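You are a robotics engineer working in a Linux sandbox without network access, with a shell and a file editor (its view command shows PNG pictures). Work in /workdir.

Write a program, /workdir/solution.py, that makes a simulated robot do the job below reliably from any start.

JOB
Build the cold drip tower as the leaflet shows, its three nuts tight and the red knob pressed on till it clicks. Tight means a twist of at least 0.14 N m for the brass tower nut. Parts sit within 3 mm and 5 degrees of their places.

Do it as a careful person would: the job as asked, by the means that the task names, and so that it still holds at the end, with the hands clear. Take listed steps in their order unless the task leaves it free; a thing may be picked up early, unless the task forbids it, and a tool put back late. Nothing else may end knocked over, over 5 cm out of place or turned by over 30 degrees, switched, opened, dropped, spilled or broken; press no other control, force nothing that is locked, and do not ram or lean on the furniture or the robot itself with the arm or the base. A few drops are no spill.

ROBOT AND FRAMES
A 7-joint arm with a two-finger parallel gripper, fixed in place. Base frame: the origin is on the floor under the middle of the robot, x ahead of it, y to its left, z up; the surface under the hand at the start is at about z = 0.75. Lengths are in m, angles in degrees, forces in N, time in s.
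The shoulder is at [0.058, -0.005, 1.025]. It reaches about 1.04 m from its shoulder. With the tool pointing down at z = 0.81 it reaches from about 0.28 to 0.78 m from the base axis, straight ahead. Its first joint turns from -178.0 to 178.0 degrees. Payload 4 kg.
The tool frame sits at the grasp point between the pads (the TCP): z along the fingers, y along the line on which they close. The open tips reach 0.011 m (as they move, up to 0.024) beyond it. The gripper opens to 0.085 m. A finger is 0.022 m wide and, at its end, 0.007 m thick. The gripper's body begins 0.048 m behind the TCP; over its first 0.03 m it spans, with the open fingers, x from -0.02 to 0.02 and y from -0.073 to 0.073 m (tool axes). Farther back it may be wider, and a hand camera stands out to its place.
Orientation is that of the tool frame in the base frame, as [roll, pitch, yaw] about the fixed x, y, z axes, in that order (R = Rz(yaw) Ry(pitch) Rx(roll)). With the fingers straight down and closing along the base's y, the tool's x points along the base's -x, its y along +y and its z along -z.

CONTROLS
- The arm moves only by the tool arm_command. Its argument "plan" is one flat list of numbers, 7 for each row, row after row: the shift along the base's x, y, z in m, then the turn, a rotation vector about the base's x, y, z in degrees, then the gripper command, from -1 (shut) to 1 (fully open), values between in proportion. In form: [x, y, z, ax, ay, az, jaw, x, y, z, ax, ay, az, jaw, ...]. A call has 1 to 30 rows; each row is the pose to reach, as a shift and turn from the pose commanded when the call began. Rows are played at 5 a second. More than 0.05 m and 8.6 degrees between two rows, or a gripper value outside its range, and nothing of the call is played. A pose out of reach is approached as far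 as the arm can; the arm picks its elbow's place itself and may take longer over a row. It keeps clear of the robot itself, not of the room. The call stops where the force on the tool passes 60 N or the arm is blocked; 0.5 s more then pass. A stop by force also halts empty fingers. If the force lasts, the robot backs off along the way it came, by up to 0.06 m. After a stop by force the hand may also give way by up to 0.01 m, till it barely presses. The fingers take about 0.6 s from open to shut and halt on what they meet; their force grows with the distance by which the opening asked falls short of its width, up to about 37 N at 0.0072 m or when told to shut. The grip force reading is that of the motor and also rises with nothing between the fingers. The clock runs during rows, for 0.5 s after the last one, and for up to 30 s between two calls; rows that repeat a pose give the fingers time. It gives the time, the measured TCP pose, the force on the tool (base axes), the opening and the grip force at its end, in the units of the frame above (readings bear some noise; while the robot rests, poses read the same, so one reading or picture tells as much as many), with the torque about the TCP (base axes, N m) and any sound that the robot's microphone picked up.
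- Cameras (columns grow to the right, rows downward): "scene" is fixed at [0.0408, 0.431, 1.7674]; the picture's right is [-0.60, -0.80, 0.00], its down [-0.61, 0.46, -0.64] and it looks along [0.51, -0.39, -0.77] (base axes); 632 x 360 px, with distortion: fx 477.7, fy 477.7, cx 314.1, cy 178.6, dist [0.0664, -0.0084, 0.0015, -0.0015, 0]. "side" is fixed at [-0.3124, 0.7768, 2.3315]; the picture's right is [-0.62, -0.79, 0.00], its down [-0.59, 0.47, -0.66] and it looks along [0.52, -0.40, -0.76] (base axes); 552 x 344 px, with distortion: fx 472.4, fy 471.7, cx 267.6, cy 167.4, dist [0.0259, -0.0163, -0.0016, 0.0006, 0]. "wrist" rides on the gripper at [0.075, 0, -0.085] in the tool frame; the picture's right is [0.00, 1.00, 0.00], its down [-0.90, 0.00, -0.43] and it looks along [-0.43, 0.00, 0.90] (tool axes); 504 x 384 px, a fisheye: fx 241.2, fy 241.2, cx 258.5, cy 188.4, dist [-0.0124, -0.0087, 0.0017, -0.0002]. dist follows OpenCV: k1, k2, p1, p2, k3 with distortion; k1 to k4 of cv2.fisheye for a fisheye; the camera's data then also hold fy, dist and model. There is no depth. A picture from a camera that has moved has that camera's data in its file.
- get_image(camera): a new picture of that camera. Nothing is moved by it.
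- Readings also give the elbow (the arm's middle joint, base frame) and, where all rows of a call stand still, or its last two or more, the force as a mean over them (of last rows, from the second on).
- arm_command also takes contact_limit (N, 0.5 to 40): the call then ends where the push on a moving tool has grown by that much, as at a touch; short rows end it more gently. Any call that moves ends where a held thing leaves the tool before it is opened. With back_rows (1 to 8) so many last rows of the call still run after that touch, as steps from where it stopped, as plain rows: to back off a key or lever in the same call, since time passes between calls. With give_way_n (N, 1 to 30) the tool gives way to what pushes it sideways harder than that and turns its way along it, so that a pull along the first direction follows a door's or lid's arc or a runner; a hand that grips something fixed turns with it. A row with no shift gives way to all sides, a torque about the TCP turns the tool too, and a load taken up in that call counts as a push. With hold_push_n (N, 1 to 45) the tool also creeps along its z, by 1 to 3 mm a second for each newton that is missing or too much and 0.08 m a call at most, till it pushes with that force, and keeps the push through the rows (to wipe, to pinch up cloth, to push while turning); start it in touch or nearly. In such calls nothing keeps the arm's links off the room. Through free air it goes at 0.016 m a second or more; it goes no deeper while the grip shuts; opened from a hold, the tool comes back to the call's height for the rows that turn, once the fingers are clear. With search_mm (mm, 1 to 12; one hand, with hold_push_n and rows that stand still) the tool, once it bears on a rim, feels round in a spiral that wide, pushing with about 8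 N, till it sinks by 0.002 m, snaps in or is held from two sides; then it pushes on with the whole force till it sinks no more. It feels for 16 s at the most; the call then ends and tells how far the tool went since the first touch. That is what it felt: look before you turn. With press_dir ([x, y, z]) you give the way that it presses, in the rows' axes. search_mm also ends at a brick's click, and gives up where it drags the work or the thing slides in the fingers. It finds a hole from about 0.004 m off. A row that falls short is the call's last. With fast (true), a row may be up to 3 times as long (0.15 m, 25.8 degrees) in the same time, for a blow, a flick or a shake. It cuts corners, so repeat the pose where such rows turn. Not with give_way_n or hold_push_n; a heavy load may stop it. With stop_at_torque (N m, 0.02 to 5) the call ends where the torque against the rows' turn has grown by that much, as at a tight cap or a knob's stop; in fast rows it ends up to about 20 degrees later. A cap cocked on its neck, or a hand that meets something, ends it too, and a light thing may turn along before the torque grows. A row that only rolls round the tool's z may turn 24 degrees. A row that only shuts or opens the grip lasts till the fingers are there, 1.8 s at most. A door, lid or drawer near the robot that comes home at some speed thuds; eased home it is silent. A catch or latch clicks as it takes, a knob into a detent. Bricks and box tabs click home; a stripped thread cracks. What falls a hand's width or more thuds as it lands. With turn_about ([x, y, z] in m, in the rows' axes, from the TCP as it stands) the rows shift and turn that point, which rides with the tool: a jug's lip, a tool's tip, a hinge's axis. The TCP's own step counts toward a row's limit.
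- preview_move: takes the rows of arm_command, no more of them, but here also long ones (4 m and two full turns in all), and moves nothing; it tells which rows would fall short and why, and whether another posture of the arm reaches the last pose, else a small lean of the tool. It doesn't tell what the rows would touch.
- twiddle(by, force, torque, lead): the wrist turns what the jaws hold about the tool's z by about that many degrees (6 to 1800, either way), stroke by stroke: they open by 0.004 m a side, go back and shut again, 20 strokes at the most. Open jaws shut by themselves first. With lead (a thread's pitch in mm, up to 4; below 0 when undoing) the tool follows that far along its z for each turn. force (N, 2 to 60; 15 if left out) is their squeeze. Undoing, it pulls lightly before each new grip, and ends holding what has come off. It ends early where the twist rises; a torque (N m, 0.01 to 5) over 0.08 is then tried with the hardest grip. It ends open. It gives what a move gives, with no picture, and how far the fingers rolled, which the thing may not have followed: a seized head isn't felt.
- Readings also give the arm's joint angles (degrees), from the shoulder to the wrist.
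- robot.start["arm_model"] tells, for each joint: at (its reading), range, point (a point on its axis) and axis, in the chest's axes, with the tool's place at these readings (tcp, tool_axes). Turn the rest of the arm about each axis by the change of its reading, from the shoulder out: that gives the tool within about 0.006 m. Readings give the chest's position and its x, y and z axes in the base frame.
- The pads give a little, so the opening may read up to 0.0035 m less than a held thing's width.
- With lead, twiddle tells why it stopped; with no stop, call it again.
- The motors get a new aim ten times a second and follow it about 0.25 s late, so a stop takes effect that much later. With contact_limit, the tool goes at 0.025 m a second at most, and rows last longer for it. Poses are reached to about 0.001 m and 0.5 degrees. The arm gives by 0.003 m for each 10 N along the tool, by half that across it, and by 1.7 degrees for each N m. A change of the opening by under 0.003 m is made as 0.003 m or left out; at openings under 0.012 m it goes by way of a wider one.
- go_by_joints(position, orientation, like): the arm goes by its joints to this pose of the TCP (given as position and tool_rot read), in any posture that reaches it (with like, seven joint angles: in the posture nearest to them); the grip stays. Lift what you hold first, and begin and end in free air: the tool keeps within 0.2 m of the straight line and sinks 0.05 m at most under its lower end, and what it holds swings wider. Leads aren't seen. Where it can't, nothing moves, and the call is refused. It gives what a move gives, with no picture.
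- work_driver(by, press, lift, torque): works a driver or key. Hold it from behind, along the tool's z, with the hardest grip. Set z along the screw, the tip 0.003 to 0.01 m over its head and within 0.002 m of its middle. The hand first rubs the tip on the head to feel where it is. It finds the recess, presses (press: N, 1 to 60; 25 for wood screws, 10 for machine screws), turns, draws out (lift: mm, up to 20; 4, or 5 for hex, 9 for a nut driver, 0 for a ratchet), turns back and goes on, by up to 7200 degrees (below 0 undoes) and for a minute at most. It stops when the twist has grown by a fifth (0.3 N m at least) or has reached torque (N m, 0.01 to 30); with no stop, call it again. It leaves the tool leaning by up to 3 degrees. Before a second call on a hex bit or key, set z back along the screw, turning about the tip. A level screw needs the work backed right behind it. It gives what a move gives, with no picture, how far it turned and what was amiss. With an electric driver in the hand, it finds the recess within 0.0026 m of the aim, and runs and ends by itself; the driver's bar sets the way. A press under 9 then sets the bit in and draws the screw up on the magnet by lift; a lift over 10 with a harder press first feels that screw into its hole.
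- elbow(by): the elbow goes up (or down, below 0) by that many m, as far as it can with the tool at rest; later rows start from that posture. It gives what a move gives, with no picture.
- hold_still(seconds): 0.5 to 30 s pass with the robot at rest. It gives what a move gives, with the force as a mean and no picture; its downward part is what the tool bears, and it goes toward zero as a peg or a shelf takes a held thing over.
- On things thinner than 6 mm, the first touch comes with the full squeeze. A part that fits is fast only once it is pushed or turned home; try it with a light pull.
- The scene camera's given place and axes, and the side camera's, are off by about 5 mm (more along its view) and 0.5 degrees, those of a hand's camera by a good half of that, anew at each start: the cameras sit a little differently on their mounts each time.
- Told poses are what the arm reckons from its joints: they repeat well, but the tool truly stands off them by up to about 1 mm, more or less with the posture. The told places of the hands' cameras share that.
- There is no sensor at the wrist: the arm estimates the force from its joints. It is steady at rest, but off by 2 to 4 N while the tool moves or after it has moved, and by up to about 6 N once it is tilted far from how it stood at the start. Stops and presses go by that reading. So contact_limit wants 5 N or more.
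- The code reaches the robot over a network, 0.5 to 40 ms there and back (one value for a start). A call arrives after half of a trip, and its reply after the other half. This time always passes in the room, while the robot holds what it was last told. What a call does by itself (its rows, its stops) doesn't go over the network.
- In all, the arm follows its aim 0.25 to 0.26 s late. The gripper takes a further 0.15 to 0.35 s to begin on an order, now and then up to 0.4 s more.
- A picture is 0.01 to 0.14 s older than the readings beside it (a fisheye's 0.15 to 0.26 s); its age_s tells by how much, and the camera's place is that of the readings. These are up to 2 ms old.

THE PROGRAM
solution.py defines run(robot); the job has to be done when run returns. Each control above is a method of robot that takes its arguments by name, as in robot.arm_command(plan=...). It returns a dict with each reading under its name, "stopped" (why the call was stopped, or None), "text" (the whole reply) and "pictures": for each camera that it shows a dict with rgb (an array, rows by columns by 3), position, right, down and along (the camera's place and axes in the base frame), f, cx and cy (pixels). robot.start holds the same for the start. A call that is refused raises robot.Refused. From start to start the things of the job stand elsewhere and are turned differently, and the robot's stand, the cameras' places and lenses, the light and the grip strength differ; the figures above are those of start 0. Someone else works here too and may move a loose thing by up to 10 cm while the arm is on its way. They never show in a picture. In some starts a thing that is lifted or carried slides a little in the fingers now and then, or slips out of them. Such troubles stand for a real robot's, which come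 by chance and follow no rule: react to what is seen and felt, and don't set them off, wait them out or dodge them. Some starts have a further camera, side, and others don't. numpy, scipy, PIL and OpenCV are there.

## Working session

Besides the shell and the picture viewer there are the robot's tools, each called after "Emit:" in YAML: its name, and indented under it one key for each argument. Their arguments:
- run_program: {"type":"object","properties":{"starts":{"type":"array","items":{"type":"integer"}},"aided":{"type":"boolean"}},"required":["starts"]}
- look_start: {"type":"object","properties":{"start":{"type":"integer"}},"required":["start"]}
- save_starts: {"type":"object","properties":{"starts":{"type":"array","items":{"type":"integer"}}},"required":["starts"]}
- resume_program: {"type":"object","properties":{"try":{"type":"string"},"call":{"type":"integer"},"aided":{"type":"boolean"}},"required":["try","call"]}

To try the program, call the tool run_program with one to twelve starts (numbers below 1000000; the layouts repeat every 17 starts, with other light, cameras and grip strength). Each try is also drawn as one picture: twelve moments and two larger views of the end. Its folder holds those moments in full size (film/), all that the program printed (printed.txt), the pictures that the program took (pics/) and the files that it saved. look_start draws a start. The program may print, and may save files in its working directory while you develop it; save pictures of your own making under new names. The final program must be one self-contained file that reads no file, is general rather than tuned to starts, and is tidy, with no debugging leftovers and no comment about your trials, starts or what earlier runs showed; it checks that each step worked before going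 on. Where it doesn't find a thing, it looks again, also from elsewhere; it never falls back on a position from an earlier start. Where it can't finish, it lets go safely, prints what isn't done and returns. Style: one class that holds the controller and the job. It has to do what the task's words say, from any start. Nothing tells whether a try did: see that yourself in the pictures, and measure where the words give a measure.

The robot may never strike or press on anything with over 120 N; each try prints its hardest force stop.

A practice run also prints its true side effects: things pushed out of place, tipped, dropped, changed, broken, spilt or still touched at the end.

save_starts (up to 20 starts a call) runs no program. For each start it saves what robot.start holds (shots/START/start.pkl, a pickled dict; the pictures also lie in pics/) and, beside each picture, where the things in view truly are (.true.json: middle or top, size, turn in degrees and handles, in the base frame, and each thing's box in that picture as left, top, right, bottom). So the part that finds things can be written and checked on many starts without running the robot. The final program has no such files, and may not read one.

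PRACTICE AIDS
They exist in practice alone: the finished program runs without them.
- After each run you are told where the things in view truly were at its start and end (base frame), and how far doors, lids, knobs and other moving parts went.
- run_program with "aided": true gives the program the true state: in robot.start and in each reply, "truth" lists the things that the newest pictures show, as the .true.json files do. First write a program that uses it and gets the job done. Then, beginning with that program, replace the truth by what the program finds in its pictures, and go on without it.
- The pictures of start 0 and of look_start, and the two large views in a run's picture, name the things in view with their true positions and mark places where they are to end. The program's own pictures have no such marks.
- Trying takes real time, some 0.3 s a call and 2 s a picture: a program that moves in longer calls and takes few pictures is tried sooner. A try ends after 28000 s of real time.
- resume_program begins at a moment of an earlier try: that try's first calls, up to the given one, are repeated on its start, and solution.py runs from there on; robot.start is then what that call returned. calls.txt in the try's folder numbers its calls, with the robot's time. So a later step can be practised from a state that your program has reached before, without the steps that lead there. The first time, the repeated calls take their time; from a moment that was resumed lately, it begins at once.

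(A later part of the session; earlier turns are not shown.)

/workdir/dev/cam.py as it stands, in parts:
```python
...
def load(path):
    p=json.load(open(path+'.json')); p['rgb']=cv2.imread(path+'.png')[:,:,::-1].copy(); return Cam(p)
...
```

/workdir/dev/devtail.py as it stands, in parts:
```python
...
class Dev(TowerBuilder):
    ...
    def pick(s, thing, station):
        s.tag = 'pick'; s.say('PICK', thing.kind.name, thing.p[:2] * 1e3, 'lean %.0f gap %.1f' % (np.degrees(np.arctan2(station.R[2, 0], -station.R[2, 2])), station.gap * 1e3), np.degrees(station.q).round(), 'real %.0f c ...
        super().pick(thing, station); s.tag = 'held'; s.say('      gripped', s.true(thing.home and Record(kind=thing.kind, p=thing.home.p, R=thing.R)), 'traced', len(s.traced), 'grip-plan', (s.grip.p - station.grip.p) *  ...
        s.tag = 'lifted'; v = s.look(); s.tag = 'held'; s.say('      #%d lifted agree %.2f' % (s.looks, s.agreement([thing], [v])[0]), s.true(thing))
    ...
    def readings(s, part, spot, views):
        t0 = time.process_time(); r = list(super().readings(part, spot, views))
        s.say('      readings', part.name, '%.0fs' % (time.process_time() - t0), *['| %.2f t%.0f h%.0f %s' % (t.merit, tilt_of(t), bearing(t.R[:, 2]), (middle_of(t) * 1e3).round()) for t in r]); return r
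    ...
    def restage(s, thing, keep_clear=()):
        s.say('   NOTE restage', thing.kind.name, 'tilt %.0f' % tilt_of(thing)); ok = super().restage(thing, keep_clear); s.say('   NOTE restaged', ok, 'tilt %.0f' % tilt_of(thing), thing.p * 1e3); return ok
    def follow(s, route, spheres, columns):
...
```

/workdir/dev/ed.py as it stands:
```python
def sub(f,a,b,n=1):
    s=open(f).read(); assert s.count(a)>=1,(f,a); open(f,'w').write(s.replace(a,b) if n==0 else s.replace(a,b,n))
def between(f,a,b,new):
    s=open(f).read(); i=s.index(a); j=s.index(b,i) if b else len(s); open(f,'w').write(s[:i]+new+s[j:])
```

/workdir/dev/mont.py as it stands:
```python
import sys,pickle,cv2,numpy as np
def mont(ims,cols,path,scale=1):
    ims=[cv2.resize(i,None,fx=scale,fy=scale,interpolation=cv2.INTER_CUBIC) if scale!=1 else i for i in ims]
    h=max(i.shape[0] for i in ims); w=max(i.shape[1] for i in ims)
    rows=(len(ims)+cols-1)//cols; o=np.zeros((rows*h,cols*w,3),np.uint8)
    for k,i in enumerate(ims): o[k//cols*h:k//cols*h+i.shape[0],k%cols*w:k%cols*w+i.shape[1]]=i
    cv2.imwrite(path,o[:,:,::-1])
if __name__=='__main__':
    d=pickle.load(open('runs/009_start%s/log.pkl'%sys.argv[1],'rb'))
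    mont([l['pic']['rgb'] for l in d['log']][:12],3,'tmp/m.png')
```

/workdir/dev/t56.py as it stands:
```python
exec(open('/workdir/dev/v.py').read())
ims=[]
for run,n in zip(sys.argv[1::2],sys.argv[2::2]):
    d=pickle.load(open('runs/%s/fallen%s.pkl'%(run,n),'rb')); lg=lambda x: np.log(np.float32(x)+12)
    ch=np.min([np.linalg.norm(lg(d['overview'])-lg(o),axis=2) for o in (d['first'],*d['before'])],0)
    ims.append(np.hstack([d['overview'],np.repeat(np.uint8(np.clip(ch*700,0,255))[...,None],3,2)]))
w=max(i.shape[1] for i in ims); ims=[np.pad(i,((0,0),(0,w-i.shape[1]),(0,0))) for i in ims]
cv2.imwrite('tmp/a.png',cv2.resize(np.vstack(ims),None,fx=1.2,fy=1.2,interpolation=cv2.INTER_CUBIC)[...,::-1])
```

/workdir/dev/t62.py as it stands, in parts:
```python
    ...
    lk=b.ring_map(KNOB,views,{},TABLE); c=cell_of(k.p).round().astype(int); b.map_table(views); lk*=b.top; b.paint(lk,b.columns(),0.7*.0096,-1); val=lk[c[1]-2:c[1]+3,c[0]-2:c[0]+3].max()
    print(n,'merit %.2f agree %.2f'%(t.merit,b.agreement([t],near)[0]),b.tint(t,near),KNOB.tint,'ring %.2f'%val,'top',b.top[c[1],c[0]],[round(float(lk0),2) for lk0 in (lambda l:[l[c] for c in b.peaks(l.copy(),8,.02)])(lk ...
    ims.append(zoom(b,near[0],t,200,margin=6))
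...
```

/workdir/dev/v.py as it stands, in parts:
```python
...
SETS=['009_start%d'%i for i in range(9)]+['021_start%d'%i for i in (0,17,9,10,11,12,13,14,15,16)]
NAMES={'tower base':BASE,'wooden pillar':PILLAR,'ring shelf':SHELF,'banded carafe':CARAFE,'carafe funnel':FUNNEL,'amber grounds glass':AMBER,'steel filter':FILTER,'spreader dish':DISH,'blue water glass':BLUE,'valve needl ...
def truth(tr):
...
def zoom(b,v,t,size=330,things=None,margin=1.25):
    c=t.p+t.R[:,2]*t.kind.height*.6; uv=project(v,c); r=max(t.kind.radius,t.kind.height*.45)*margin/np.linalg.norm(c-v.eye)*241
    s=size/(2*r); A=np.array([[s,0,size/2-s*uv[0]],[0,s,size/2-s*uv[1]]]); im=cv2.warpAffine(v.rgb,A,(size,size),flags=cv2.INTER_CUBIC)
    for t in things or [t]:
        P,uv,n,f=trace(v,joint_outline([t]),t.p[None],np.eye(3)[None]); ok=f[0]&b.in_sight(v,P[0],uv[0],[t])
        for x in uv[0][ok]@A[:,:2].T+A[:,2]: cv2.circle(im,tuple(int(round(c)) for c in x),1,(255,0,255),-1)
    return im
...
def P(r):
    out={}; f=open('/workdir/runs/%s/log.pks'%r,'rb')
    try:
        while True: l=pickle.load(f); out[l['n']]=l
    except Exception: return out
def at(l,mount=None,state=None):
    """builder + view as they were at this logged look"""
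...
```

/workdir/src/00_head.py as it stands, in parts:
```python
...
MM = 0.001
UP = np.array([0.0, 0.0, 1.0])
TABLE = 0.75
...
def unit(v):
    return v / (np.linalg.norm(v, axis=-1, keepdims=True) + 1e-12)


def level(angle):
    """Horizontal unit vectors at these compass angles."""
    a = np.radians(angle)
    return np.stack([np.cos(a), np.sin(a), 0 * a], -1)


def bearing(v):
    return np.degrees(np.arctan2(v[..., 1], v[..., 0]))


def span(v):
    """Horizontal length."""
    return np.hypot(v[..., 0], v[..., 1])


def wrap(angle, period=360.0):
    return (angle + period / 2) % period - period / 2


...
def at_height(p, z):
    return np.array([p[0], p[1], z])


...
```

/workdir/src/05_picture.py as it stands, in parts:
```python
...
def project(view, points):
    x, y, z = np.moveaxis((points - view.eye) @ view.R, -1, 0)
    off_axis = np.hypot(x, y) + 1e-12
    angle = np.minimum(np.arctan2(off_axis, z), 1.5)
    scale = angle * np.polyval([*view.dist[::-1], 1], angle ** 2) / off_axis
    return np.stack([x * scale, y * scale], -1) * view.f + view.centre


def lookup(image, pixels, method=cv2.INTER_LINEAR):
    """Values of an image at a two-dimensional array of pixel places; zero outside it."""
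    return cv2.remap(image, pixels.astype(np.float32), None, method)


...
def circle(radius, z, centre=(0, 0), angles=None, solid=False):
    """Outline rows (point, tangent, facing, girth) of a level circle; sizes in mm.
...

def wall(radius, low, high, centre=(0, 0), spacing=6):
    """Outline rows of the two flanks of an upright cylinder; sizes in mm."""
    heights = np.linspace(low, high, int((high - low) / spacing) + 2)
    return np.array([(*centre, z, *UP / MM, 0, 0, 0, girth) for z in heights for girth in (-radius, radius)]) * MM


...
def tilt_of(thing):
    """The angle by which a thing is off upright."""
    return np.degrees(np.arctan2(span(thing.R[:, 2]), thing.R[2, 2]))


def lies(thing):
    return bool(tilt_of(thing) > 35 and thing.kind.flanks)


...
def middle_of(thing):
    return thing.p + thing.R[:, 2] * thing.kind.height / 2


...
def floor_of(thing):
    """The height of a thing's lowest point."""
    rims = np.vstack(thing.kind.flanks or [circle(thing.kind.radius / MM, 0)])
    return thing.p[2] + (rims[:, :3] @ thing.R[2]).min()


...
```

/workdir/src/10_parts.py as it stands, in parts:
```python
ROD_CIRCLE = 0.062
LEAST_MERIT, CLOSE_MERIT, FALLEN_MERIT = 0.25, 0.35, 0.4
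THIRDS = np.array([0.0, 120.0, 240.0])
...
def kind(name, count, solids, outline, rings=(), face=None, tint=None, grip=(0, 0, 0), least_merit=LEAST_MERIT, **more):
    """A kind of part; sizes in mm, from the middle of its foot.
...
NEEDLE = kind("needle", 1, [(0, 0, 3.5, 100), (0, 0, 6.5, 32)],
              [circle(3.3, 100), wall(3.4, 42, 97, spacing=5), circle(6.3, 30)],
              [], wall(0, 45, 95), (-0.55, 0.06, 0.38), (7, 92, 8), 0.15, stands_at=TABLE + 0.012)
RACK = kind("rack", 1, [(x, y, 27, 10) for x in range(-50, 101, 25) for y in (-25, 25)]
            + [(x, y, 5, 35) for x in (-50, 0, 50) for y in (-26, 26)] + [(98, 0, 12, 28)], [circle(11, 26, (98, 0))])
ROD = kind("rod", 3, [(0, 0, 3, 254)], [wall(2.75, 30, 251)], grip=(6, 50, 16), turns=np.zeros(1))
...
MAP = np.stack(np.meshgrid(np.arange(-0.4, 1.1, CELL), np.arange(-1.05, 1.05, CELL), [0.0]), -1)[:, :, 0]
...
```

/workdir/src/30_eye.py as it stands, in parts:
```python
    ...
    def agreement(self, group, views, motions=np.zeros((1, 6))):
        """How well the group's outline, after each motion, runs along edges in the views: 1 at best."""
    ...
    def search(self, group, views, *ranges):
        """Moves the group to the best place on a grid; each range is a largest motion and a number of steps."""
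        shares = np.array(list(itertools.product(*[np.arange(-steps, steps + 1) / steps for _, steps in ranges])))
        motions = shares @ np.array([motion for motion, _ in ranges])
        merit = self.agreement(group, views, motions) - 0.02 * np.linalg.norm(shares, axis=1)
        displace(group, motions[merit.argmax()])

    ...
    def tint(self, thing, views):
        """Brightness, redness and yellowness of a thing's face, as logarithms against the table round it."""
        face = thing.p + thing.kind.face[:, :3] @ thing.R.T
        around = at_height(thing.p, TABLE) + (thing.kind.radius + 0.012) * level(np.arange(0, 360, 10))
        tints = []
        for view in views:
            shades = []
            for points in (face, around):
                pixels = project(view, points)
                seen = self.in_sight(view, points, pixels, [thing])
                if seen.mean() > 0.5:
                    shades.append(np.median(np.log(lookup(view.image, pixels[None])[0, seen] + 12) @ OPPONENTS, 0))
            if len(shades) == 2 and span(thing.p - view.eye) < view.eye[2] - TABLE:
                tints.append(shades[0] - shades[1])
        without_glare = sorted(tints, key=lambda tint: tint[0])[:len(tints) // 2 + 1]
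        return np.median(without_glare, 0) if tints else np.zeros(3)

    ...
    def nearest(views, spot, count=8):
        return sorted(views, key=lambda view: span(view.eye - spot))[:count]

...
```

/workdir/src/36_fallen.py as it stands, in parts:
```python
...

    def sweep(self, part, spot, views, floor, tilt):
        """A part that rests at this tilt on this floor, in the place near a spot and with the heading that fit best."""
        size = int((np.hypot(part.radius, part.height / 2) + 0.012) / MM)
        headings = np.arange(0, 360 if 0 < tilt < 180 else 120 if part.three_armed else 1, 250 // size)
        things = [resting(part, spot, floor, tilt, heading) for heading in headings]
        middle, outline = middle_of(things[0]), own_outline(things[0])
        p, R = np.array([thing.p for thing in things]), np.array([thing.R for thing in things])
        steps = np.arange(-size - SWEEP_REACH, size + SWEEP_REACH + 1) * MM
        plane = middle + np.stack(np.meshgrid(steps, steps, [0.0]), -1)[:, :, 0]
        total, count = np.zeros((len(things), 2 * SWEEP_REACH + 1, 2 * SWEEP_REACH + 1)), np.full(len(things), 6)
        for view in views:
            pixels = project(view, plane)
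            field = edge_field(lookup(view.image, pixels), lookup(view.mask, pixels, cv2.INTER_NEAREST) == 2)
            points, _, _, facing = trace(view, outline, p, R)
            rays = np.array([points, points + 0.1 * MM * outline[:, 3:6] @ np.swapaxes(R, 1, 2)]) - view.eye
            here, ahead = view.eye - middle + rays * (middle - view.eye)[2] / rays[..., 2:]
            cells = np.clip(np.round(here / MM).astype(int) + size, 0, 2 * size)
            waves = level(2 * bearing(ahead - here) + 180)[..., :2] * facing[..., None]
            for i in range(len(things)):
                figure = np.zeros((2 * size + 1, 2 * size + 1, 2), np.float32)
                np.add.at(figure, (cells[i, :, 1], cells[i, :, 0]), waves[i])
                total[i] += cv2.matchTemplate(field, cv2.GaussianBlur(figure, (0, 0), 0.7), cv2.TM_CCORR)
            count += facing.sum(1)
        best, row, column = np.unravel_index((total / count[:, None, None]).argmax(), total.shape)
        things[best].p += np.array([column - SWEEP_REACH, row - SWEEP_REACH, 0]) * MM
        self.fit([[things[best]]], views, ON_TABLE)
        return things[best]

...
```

View /workdir/runs/036_start13/film.png

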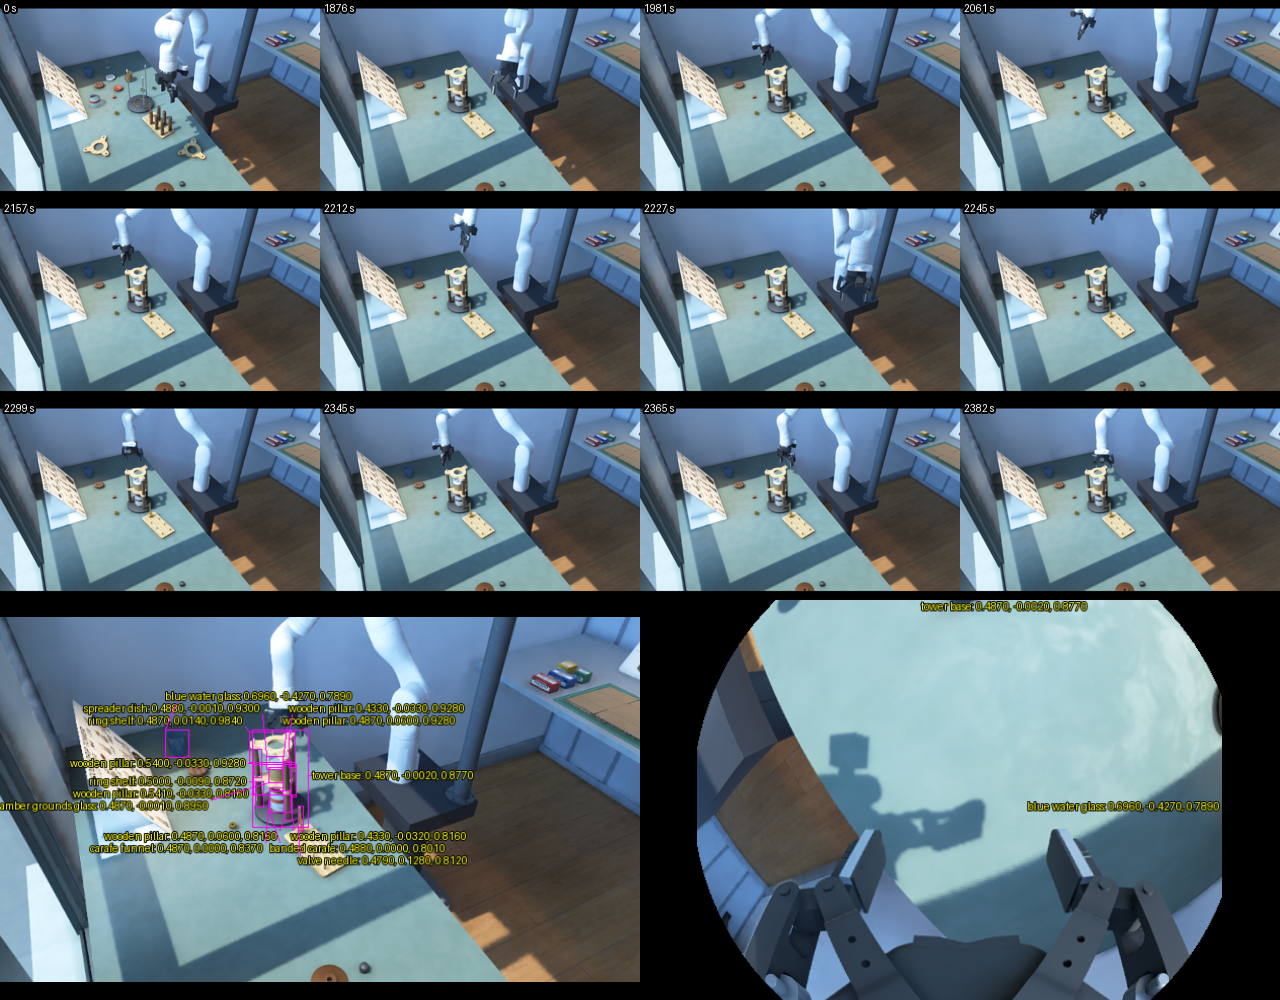

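```bash
cd /workdir && python3 dev/t56.py 036_start13 206 && python3 - <<'E'
import pickle,numpy as np
d=pickle.load(open('/workdir/runs/036_start13/fallen206.pkl','rb'))
for n,p,R,pl,h in d['things']:
    if not pl: print(n,(p*1e3).round())
print([(n,(p*1e3).round()) for n,p,R in d['first_things'] if n=='nut'])
E
```

```text
needle [479. 129. 762.]
rack [459. 225. 750.]
lid [ 666. -290.  750.]
blue glass [ 697. -426.  750.]
nut [ 425. -125.  750.]
nut [644.  15. 750.]
knob [ 614. -133.  750.]
[('nut', array([ 425., -124.,  750.])), ('nut', array([644.,  15., 750.])), ('nut', array([ 349., -109.,  750.])), ('nut', array([ 425., -125.,  750.])), ('nut', array([644.,  15., 750.])), ('nut', array([ 349., -109.,  750.])), ('nut', array([644.,  15., 750.])), ('nut', array([ 349., -110.,  750.])), ('nut', array([ 425., -125.,  750.])), ('nut', array([ 425., -124.,  750.])), ('nut', array([ 350., -109.,  750.])), ('nut', array([644.,  15., 750.])), ('nut', array([ 425., -125.,  750.])), ('nut', array([644.,  15., 750.]))]
```

View /workdir/tmp/a.png

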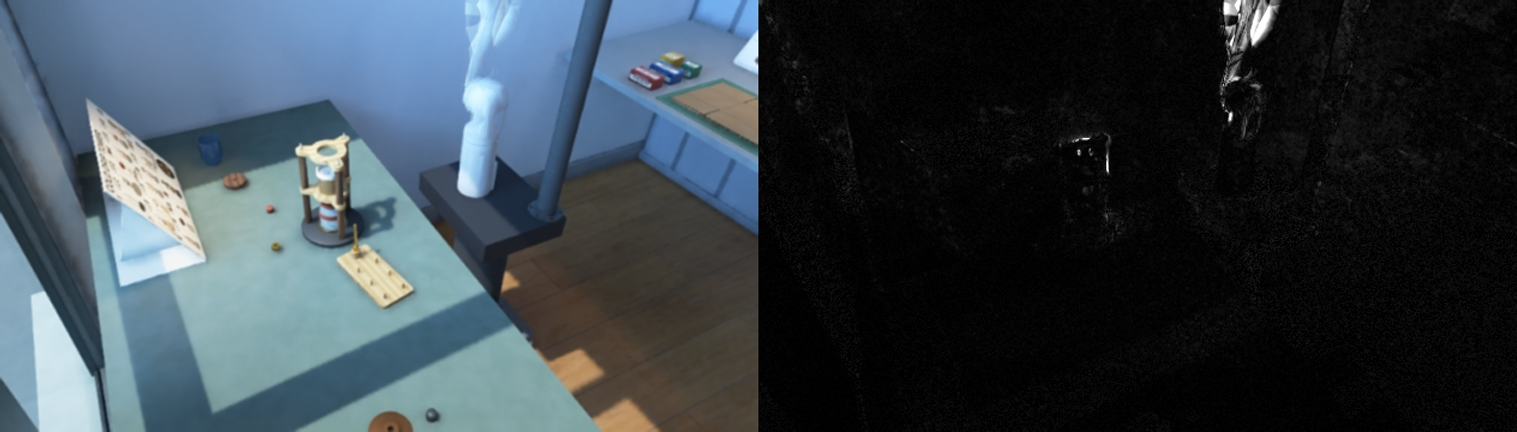

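```bash
cd /workdir && cat > dev/t63.py <<'E'
exec(open('/workdir/dev/v.py').read())
lg=P(sys.argv[1]); ims=[]
for n in sys.argv[2:]:
    b,v=at(lg[int(n)]); ims.append(v.rgb)
while len(ims)%3: ims.append(0*ims[0])
cv2.imwrite('tmp/a.png',np.vstack([np.hstack(ims[i:i+3]) for i in range(0,len(ims),3)])[...,::-1])
E
python3 dev/t63.py 036_start13 195 196 197 202 203 213 214 215 204
```

```text
(no output)
```

View /workdir/tmp/a.png

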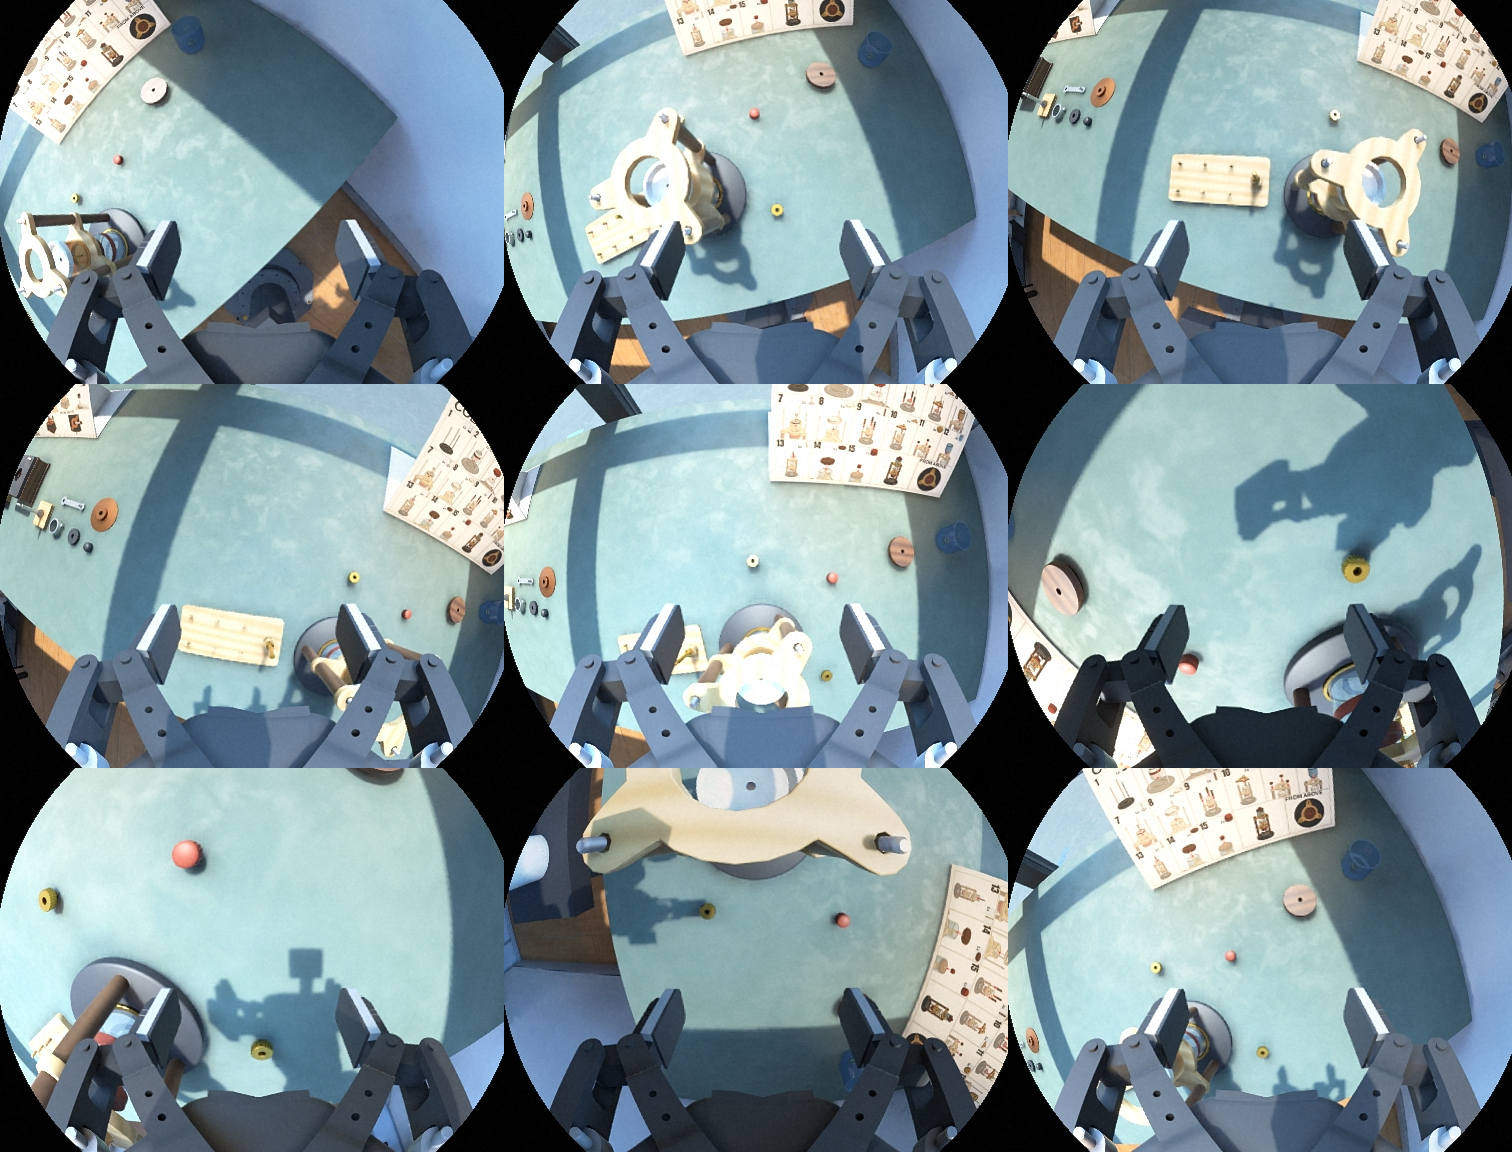

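```bash
cd /workdir && cat > dev/t64.py <<'E'
import re,glob,numpy as np
for f in sorted(glob.glob('runs/0[23]*/dev.txt')):
    r=f.split('/')[1]
    if r<'024': continue
    L=open(f).read().split('\n'); pick=None
    for i,l in enumerate(L):
        m=re.search(r'PICK ([a-z ]+) \[([^]]*)\]',l)
        if m: pick=(m[1],np.array(m[2].split(),float)); tl=None
        if 'lifted agree' in l: tl=int(l.split()[0])
        m=re.search(r"left the tool.*foot \[([^]]*)\]",l)
        if m and pick:
            p=np.array(m[1].split(),float); nxt=''
            for k in L[i+1:]:
                m2=re.search(r'PICK %s \[([^]]*)\]'%pick[0],k)
                if m2: nxt='next pick %.0f mm off'%np.hypot(*(np.array(m2[1].split(),float)-p[:2])); break
            print(r,pick[0],'h %.0f'%(p[2]-750),'way %.0f'%np.hypot(*(p[:2]-pick[1])),re.search(r'row \d+',l)[0],nxt)
E
python3 dev/t64.py
```

```text
024_start46 shelf h 161 way 3 row 4 next pick 18 mm off
026_start40 shelf h 137 way 193 row 4 next pick 268 mm off
026_start41 pillar h 288 way 122 row 15 next pick 65 mm off
026_start63 nut h 43 way 1 row 2 next pick 75 mm off
026_start63 shelf h 42 way 2 row 2 next pick 4 mm off
027_start38 shelf h 160 way 2 row 4 next pick 12 mm off
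027_start38 amber glass h 52 way 1 row 2 next pick 89 mm off
028_start37 nut h 261 way 549 row 6 
029_start45 nut h 301 way 91 row 14 next pick 711 mm off
029_start45 nut h 44 way 2 row 2 
029_start45 needle h 55 way 3 row 2 
030_start58 nut h 44 way 1 row 2 next pick 566 mm off
030_start62 nut h 146 way 0 row 4 next pick 110 mm off
030_start62 nut h 143 way 75 row 4 next pick 110 mm off
030_start62 nut h 159 way 43 row 5 next pick 123 mm off
030_start62 nut h 43 way 3 row 2 next pick 6 mm off
030_start64 filter h 284 way 392 row 8 
032_start1 nut h 44 way 3 row 2 next pick 357 mm off
032_start2 nut h 402 way 93 row 12 next pick 296 mm off
032_start2 filter h 227 way 135 row 3 
036_start13 nut h 240 way 1 row 6 next pick 104 mm off
036_start13 nut h 222 way 142 row 9 
036_start14 filter h 180 way 16 row 6 next pick 24 mm off
036_start14 filter h 49 way 24 row 16 next pick 28 mm off
036_start14 lid h 179 way 1 row 5 next pick 7 mm off
036_start2 needle h 68 way 1 row 2 next pick 57 mm off
```

```bash
cd /workdir && cat > dev/t65.py <<'E'
exec(open('/workdir/dev/v.py').read())
ims=[]
def case(r,n,spot,kind=NEEDLE,k=3):
    lg=P(r); b,_=at(lg[n]); vs=[at(lg[i])[1] for i in range(n,n+k)]
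    b.first=Record(views=[at(lg[i],lg[n]['mount'])[1] for i in range(1,15)],bare=np.ones(MAP.shape[:2],np.uint8),things=[])
    rs=sorted(b.readings(kind,np.r_[spot,0]*1e-3,vs),key=lambda t:-t.merit)[:2]; hue=np.array(kind.tint[1:])
    for t in rs: print(r,n,'merit %.2f agree %.2f'%(t.merit,b.agreement([t],vs)[0]),'tint',b.tint(t,vs),'share %.2f'%(b.tint(t,vs)[1:]@hue/(hue@hue)),'tilt %.0f'%tilt_of(t),middle_of(t)*1e3)
    tr=[x for i in range(n,n+40) if i in lg for x in lg[i]['truth'] if x['name']=='valve needle'][:1]; print('   true',[(np.array(x['centre'])*1e3,x['tilt']) for x in tr])
    t=rs[0]; ims.append(np.hstack([zoom(b,v,t,260,margin=2.2) for v in vs]))
case('036_start8',194,(628,122)); case('036_start5',208,(432,-224))
import re
txt=open('runs/036_start2/dev.txt').read(); i=txt.index('PICK needle'); print(re.sub(r' +',' ','\n'.join(l[:200] for l in txt[i:].split('\n') if re.search('PICK|MISHAP|FALLEN found|DROP|LOOKFOR|confirm needle|>',l))[:2600]))
cv2.imwrite('tmp/a.png',np.vstack(ims)[...,::-1])
E
python3 dev/t65.py
```

```text
036_start8 194 merit 0.42 agree 0.42 tint [0.19 0.19 0.2 ] share 0.59 tilt 92 [654.48 154.26 755.4 ]
036_start8 194 merit -0.25 agree 0.04 tint [-0.07 -0.04 -0.05] share -0.14 tilt 0 [652.87 103.69 798.  ]
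   true [(array([686.,  39., 756.]), 93)]
036_start5 208 merit 0.28 agree 0.62 tint [0. 0. 0.] share 0.00 tilt 102 [ 422.55 -217.55  763.31]
036_start5 208 merit 0.24 agree 0.48 tint [0. 0. 0.] share 0.00 tilt 92 [ 421.93 -217.2   765.4 ]
   true [(array([ 423., -218.,  763.]), 101)]
PICK needle [549.7 89.3] lean 8 gap 12.0 [ 7. 28. 1. 93. -8. 54. 53.] real 1887 call 1178
1537 #227 confirm needle 1 agree 0.62 moved [ 0.2 -0.3] -0.0 TRUE-EST [ 0.2 -0. 0. ] tilt 0
1541 #228 confirm needle 1 agree 0.60 moved [-0.4 -0.2] 0.0 TRUE-EST [0.5 0.1 0. ] tilt 0
1546 > stopped in row 2: the held thing left the tool foot [550.3 89. 817.5] F [-0.3 -0.6 -1.8] w0.0
1546 MISHAP stopped in row 2: the held thing left the tool; the commanded pose is now the measured one
1601 LOOKFOR ['needle'] [582. 44.] from #244
1660 LOOKFOR ['needle'] [532. 40.] from #247
1684 LOOKFOR ['needle'] [550.2 89.1] from #250
1709 FALLEN found needle merit 0.48 yaw 104 [585.2 104.7 765.4] tilt 92.0 TRUE-EST [ 2.8 -68.7 3.6] tilt 86
1709 PICK needle [597.4 56.3] lean -6 gap 7.3 [15. 50. -0. 70. 6. 70. 86.] real 2041 call 1304
1716 #253 confirm needle 1 agree 0.51 moved [1.4 5.6] 0.4 TRUE-EST [ 1.8 -74.2 3.6] tilt 86
1720 #254 confirm needle 1 agree 0.44 moved [-0.9 4.4] -0.5 TRUE-EST [ 2.2 -77.8 3.6] tilt 86
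1721 > stopped in row 1: TOUCH tcp [590.6 120.1 798.4] F [1.6 0.9 1.6] w23.1
1722 MISHAP the fingers did not close on the needle
1776 LOOKFOR ['needle'] [584.2 113.2] from #268
1802 FALLEN found needle merit 0.40 yaw 104 [587.1 102.9 765.4] tilt 92.0 TRUE-EST [ 0.9 -65.9 3.6] tilt 86
1802 PICK needle [599.5 54.5] lean -6 gap 8.4 [15. 50. -0. 70. 6. 70. 87.] real 2153 call 1391
1809 #271 confirm needle 1 agree 0.48 moved [-1.1 5.5] -1.1 TRUE-EST [ 1.1 -71.6 3.6] tilt 86
1812 > stopped in row 7: TOUCH tcp [590.2 117.4 799. ] F [ 0.5 1.7 -0.3] w23.4
1814 > stopped in row 2: TOUCH tcp [589.6 117. 799.1] F [1.8 2.2 0.2] w23.4
1814 MISHAP the hand met something on its way
1876 LOOKFOR ['needle'] [585.3 108.8] from #286
1907 LOOKFOR ['needle'] [582. 46.] from #289
1956 LOOKFOR ['needle'] [532. 40.] from #292
1980 LOOKFOR ['needle'] [585.3 108.8] from #295
2005 LOOKFOR ['needle'] [534. 242.] from #298
2029 LOOKFOR ['needle'] [486. 226.] from #301
2053 LOOKFOR ['needle'] [540. 90.] from #304
2077 MISHAP in survey the needle that fell is not to be seen
2132 LOOKFOR ['needle'] [582. 46.] from #320
2194 LOOKFOR ['needle'] [532. 40.] from #323
2218 LOOKFOR ['needle'] [585.3 108.8] from #326
2244 LOOKFOR ['needle'] [534. 242.] from #329
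2267 LOOKFOR ['needle'] [486. 226.] from #332
2291 LOOKFOR ['needle'] [540. 90.] from #335
2315 MISHAP in survey the needle that fell is not to be seen
2374 LOOKFOR ['needle'] [582. 46.] from #352
2434 LOOKFOR ['ne
```

View /workdir/tmp/a.png

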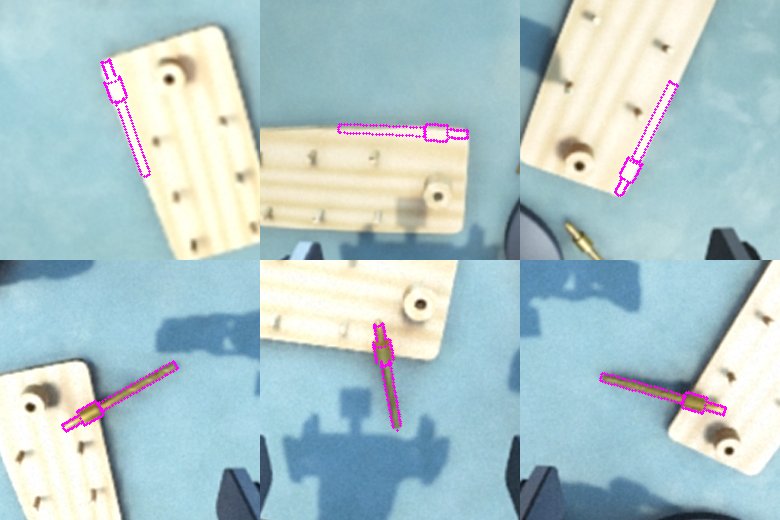

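```bash
cd /workdir && cat > dev/t66.py <<'E'
exec(open('/workdir/dev/v.py').read())
lg=P(sys.argv[1]); ims=[]
for n in sys.argv[2:]:
    b,v=at(lg[int(n)]); r=b.rack
    xs,ys=np.meshgrid(np.arange(-150,150)*.001,np.arange(-100,100)*.001); pts=r.p+UP*.01+(xs+.03)[...,None]*r.R[:,0]-ys[...,None]*r.R[:,1]
    im=lookup(v.rgb,project(v,pts)).copy(); cv2.circle(im,(150+68,100),11,(255,0,255),1)
    for x in (-50,0,50):
        for y in (-26,26): cv2.circle(im,(120+x,100+y),2,(255,0,255),-1)
    cv2.putText(im,n+lg[int(n)]['tag'],(5,15),0,.5,(255,0,0)); ims.append(im)
while len(ims)%4: ims.append(0*ims[0])
cv2.imwrite('tmp/a.png',np.vstack([np.hstack(ims[i:i+4]) for i in range(0,len(ims),4)])[...,::-1])
E
sed -n '/PICK needle/,/SURVEY/p' runs/036_start8/dev.txt | head -12 | cut -c1-170; grep -A1 'PICK pillar' runs/036_start8/dev.txt | grep -o '#[0-9]*' | tr '\n' ' '; grep -h "FALLEN found needle" runs/03[23]*/dev.txt | cut -c1-130
```

```text
1103 PICK needle [566.3 123.6] lean 0 gap 12.0 [14. 34.  0. 81. -0. 64.  1.] real 1207 call 880
1110    #177 confirm needle 1 agree 0.60 moved [0.2 0. ] -0.0 TRUE-EST [0.5 0.3 0. ] tilt 0
1114    #178 confirm needle 1 agree 0.59 moved [-1.  -0.4] -0.0 TRUE-EST [1.5 0.7 0. ] tilt 0
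1118       gripped TRUE-EST [ 1.6 -0.3  0. ] tilt 0 traced 29 grip-plan [-0.1 -0.4  0.1]
1119       #180 lifted agree 0.55 TRUE-EST [ 2.1 -0.1  0.4] tilt 0
1120 DROP needle [565.4 123.3 856.7]
1124 MISHAP dropped on purpose
1127 SURVEY from #181
1198 PICK needle [662.5 104.9] lean -6 gap 7.8 [18. 53. -0. 63.  7. 64. 78.] real 1294 call 973
1205    #197 confirm needle 1 agree 0.46 moved [-1.5 -0.6] -0.4 TRUE-EST [  32.7 -114.7    0.6] tilt 93
1209    #198 confirm needle 1 agree 0.27 moved [ 0.6 -0.2] 0.1 TRUE-EST [  32.2 -114.5    0.6] tilt 93
1210       > stopped in row 1: TOUCH tcp [652.7 160.7 784.9] F [-1.5 -0.1  2.8] w22.8
#30 #36 #42 #108 #114 #120 2917    FALLEN found needle merit 0.52 yaw 23 [ 370.8 -378.4  755.4] tilt 92.0 TRUE-EST [1.2 1.4 0.6] tilt 93
1852    FALLEN found needle merit 0.55 yaw 24 [ 513.  -344.2  755.4] tilt 92.0 TRUE-EST [-1.   0.2  0.6] tilt 93
```

```bash
cd /workdir && python3 dev/t66.py 036_start8 16 30 42 108 120 177 180 185 186 194 195 213
```

```text
Traceback (most recent call last):
  File "/workdir/dev/t66.py", line 5, in <module>
    xs,ys=np.meshgrid(np.arange(-150,150)*.001,np.arange(-100,100)*.001); pts=r.p+UP*.01+(xs+.03)[...,None]*r.R[:,0]-ys[...,None]*r.R[:,1]
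                                                                              ^^^
AttributeError: 'NoneType' object has no attribute 'p'
```

View /workdir/tmp/a.png

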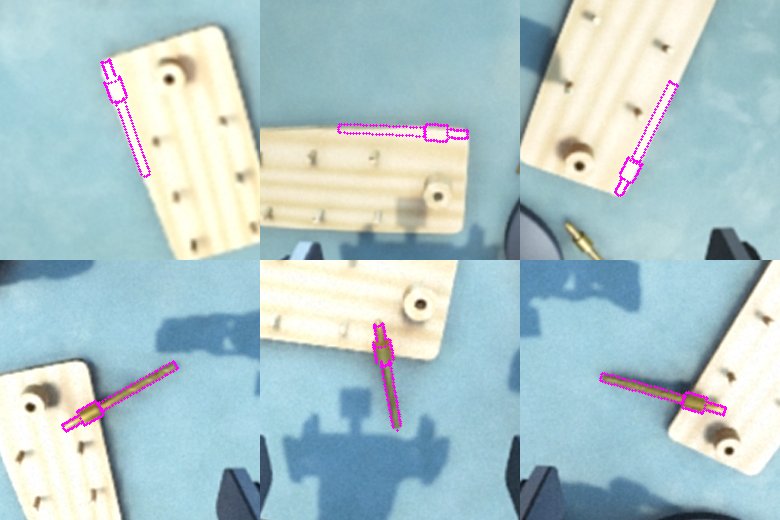

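```bash
cd /workdir && python3 dev/t66.py 036_start8 30 42 108 120 177 180 185 186 190 194 195 213
```

```text
(no output)
```

View /workdir/tmp/a.png

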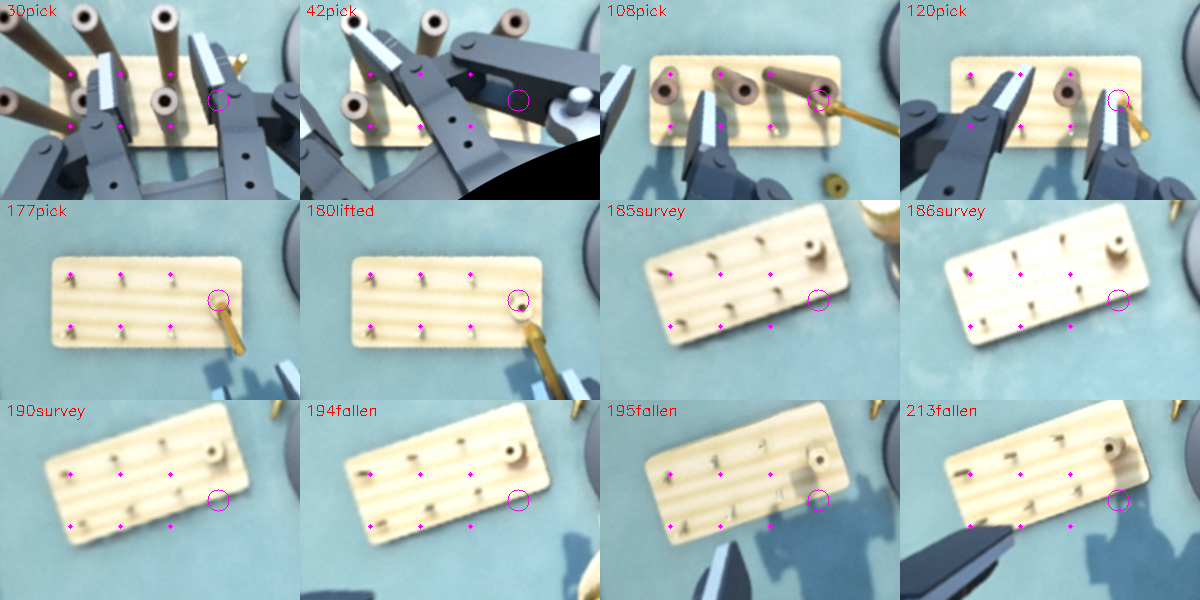

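```bash
cd /workdir && python3 - <<'E'
exec(open('dev/ed.py').read())
f='src/05_picture.py'
sub(f,'def wall(','''def border(corners, z, solid=False):
    """Outline rows along the sides of a level polygon whose corners run anticlockwise; sizes in mm."""
    corners = np.array([(*corner, z) for corner in corners]) * MM
    return np.array([(*point, *unit(end - start), *np.cross(unit(end - start), UP) * solid, 0)
                     for start, end in zip(corners, np.roll(corners, -1, 0))
                     for point in np.linspace(start, end, int(span(end - start) / 0.003))[2:-2]])


def wall(''')
f='src/10_parts.py'
sub(f,'''RACK = kind("rack", 1, [(x, y, 27, 10) for x in range(-50, 101, 25) for y in (-25, 25)]
            + [(x, y, 5, 35) for x in (-50, 0, 50) for y in (-26, 26)] + [(98, 0, 12, 28)], [circle(11, 26, (98, 0))])''',
'''RACK_CORNERS = [(-68, -45), (122, -45), (122, 45), (-68, 45)]
RACK = kind("rack", 1, [(x, y, 27, 10) for x in range(-50, 101, 25) for y in (-25, 25)]
            + [(x, y, 5, 35) for x in (-50, 0, 50) for y in (-26, 26)] + [(98, 0, 12, 28)],
            [border(RACK_CORNERS, 10), border(RACK_CORNERS, 0, solid=True), circle(11, 26, (98, 0))])''')
sub(f,'LEAST_MERIT, CLOSE_MERIT, FALLEN_MERIT = 0.25, 0.35, 0.4','LEAST_MERIT, CLOSE_MERIT, FALLEN_MERIT, SURE_MERIT = 0.25, 0.35, 0.4, 0.55')
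f='src/30_eye.py'
sub(f,'''        around = at_height(thing.p, TABLE) + (thing.kind.radius + 0.012) * level(np.arange(0, 360, 10))
''','''        margin = 0.012 if not thing.stray or floor_of(thing) < TABLE + 2 * MM and not lies(thing) else 0.06
        around = at_height(middle_of(thing), TABLE) + (thing.kind.radius + margin) * level(np.arange(0, 360, 10))
''')
f='src/36_fallen.py'
between(f,'    def sweep(','        things = [resting','''    def sweep(self, part, spot, views, floor, tilt, headings=None):
        """A part that rests at this tilt on this floor, in the place near a spot and with the heading that fit best."""
        size = int((np.hypot(part.radius, part.height / 2) + 0.012) / MM)
        if headings is None:
            headings = np.arange(0, 360 if 0 < tilt < 180 else 120 if part.three_armed else 1, 250 // size)
''')
E
cat > dev/t67.py <<'E'
exec(open('/workdir/dev/v.py').read())
for r,n in (('036_start8',1),('036_start8',181),('036_start5',195),('036_start2',231),('036_start13',193),('036_start14',28),('036_start3',1)):
    lg=P(r); m=lg[max(n+14,30)]['mount']; b,_=at(lg[max(n+13,30)]); vs=[at(lg[i],m)[1] for i in range(n,n+13)]; rack=b.rack; b.things=[t for t in b.things if t.placed]
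    near=b.nearest(vs,rack.p,4); t0=time.time(); a=b.agreement([rack],near)[0]
    x=b.sweep(RACK,rack.p,near,TABLE,0,bearing(rack.R[:,0])+np.arange(-30,31,1.5))
    print(r,n,'agree %.2f -> %.2f'%(a,b.agreement([x],near)[0]),(x.p-rack.p)*1e3,wrap(bearing(x.R[:,0])-bearing(rack.R[:,0])).round(1),'%.1fs'%(time.time()-t0))
E
python3 dev/t67.py
```

```text
036_start8 1 agree 0.60 -> 0.64 [-0.08  2.78  0.  ] -0.0 1.0s
036_start8 181 agree 0.16 -> 0.87 [17.93 -3.    0.  ] 18.7 1.0s
036_start5 195 agree 0.81 -> 0.84 [-0.44  1.77  0.  ] -0.5 1.0s
036_start2 231 agree 0.33 -> 0.89 [  2.3  -23.46   0.  ] 0.6 1.0s
036_start13 193 agree 0.85 -> 0.88 [-0.6   1.75  0.  ] -0.1 1.0s
036_start14 28 agree 0.63 -> 0.65 [1.62 0.95 0.  ] -0.0 0.9s
036_start3 1 agree 0.63 -> 0.64 [1.91 0.19 0.  ] 0.0 0.9s
```

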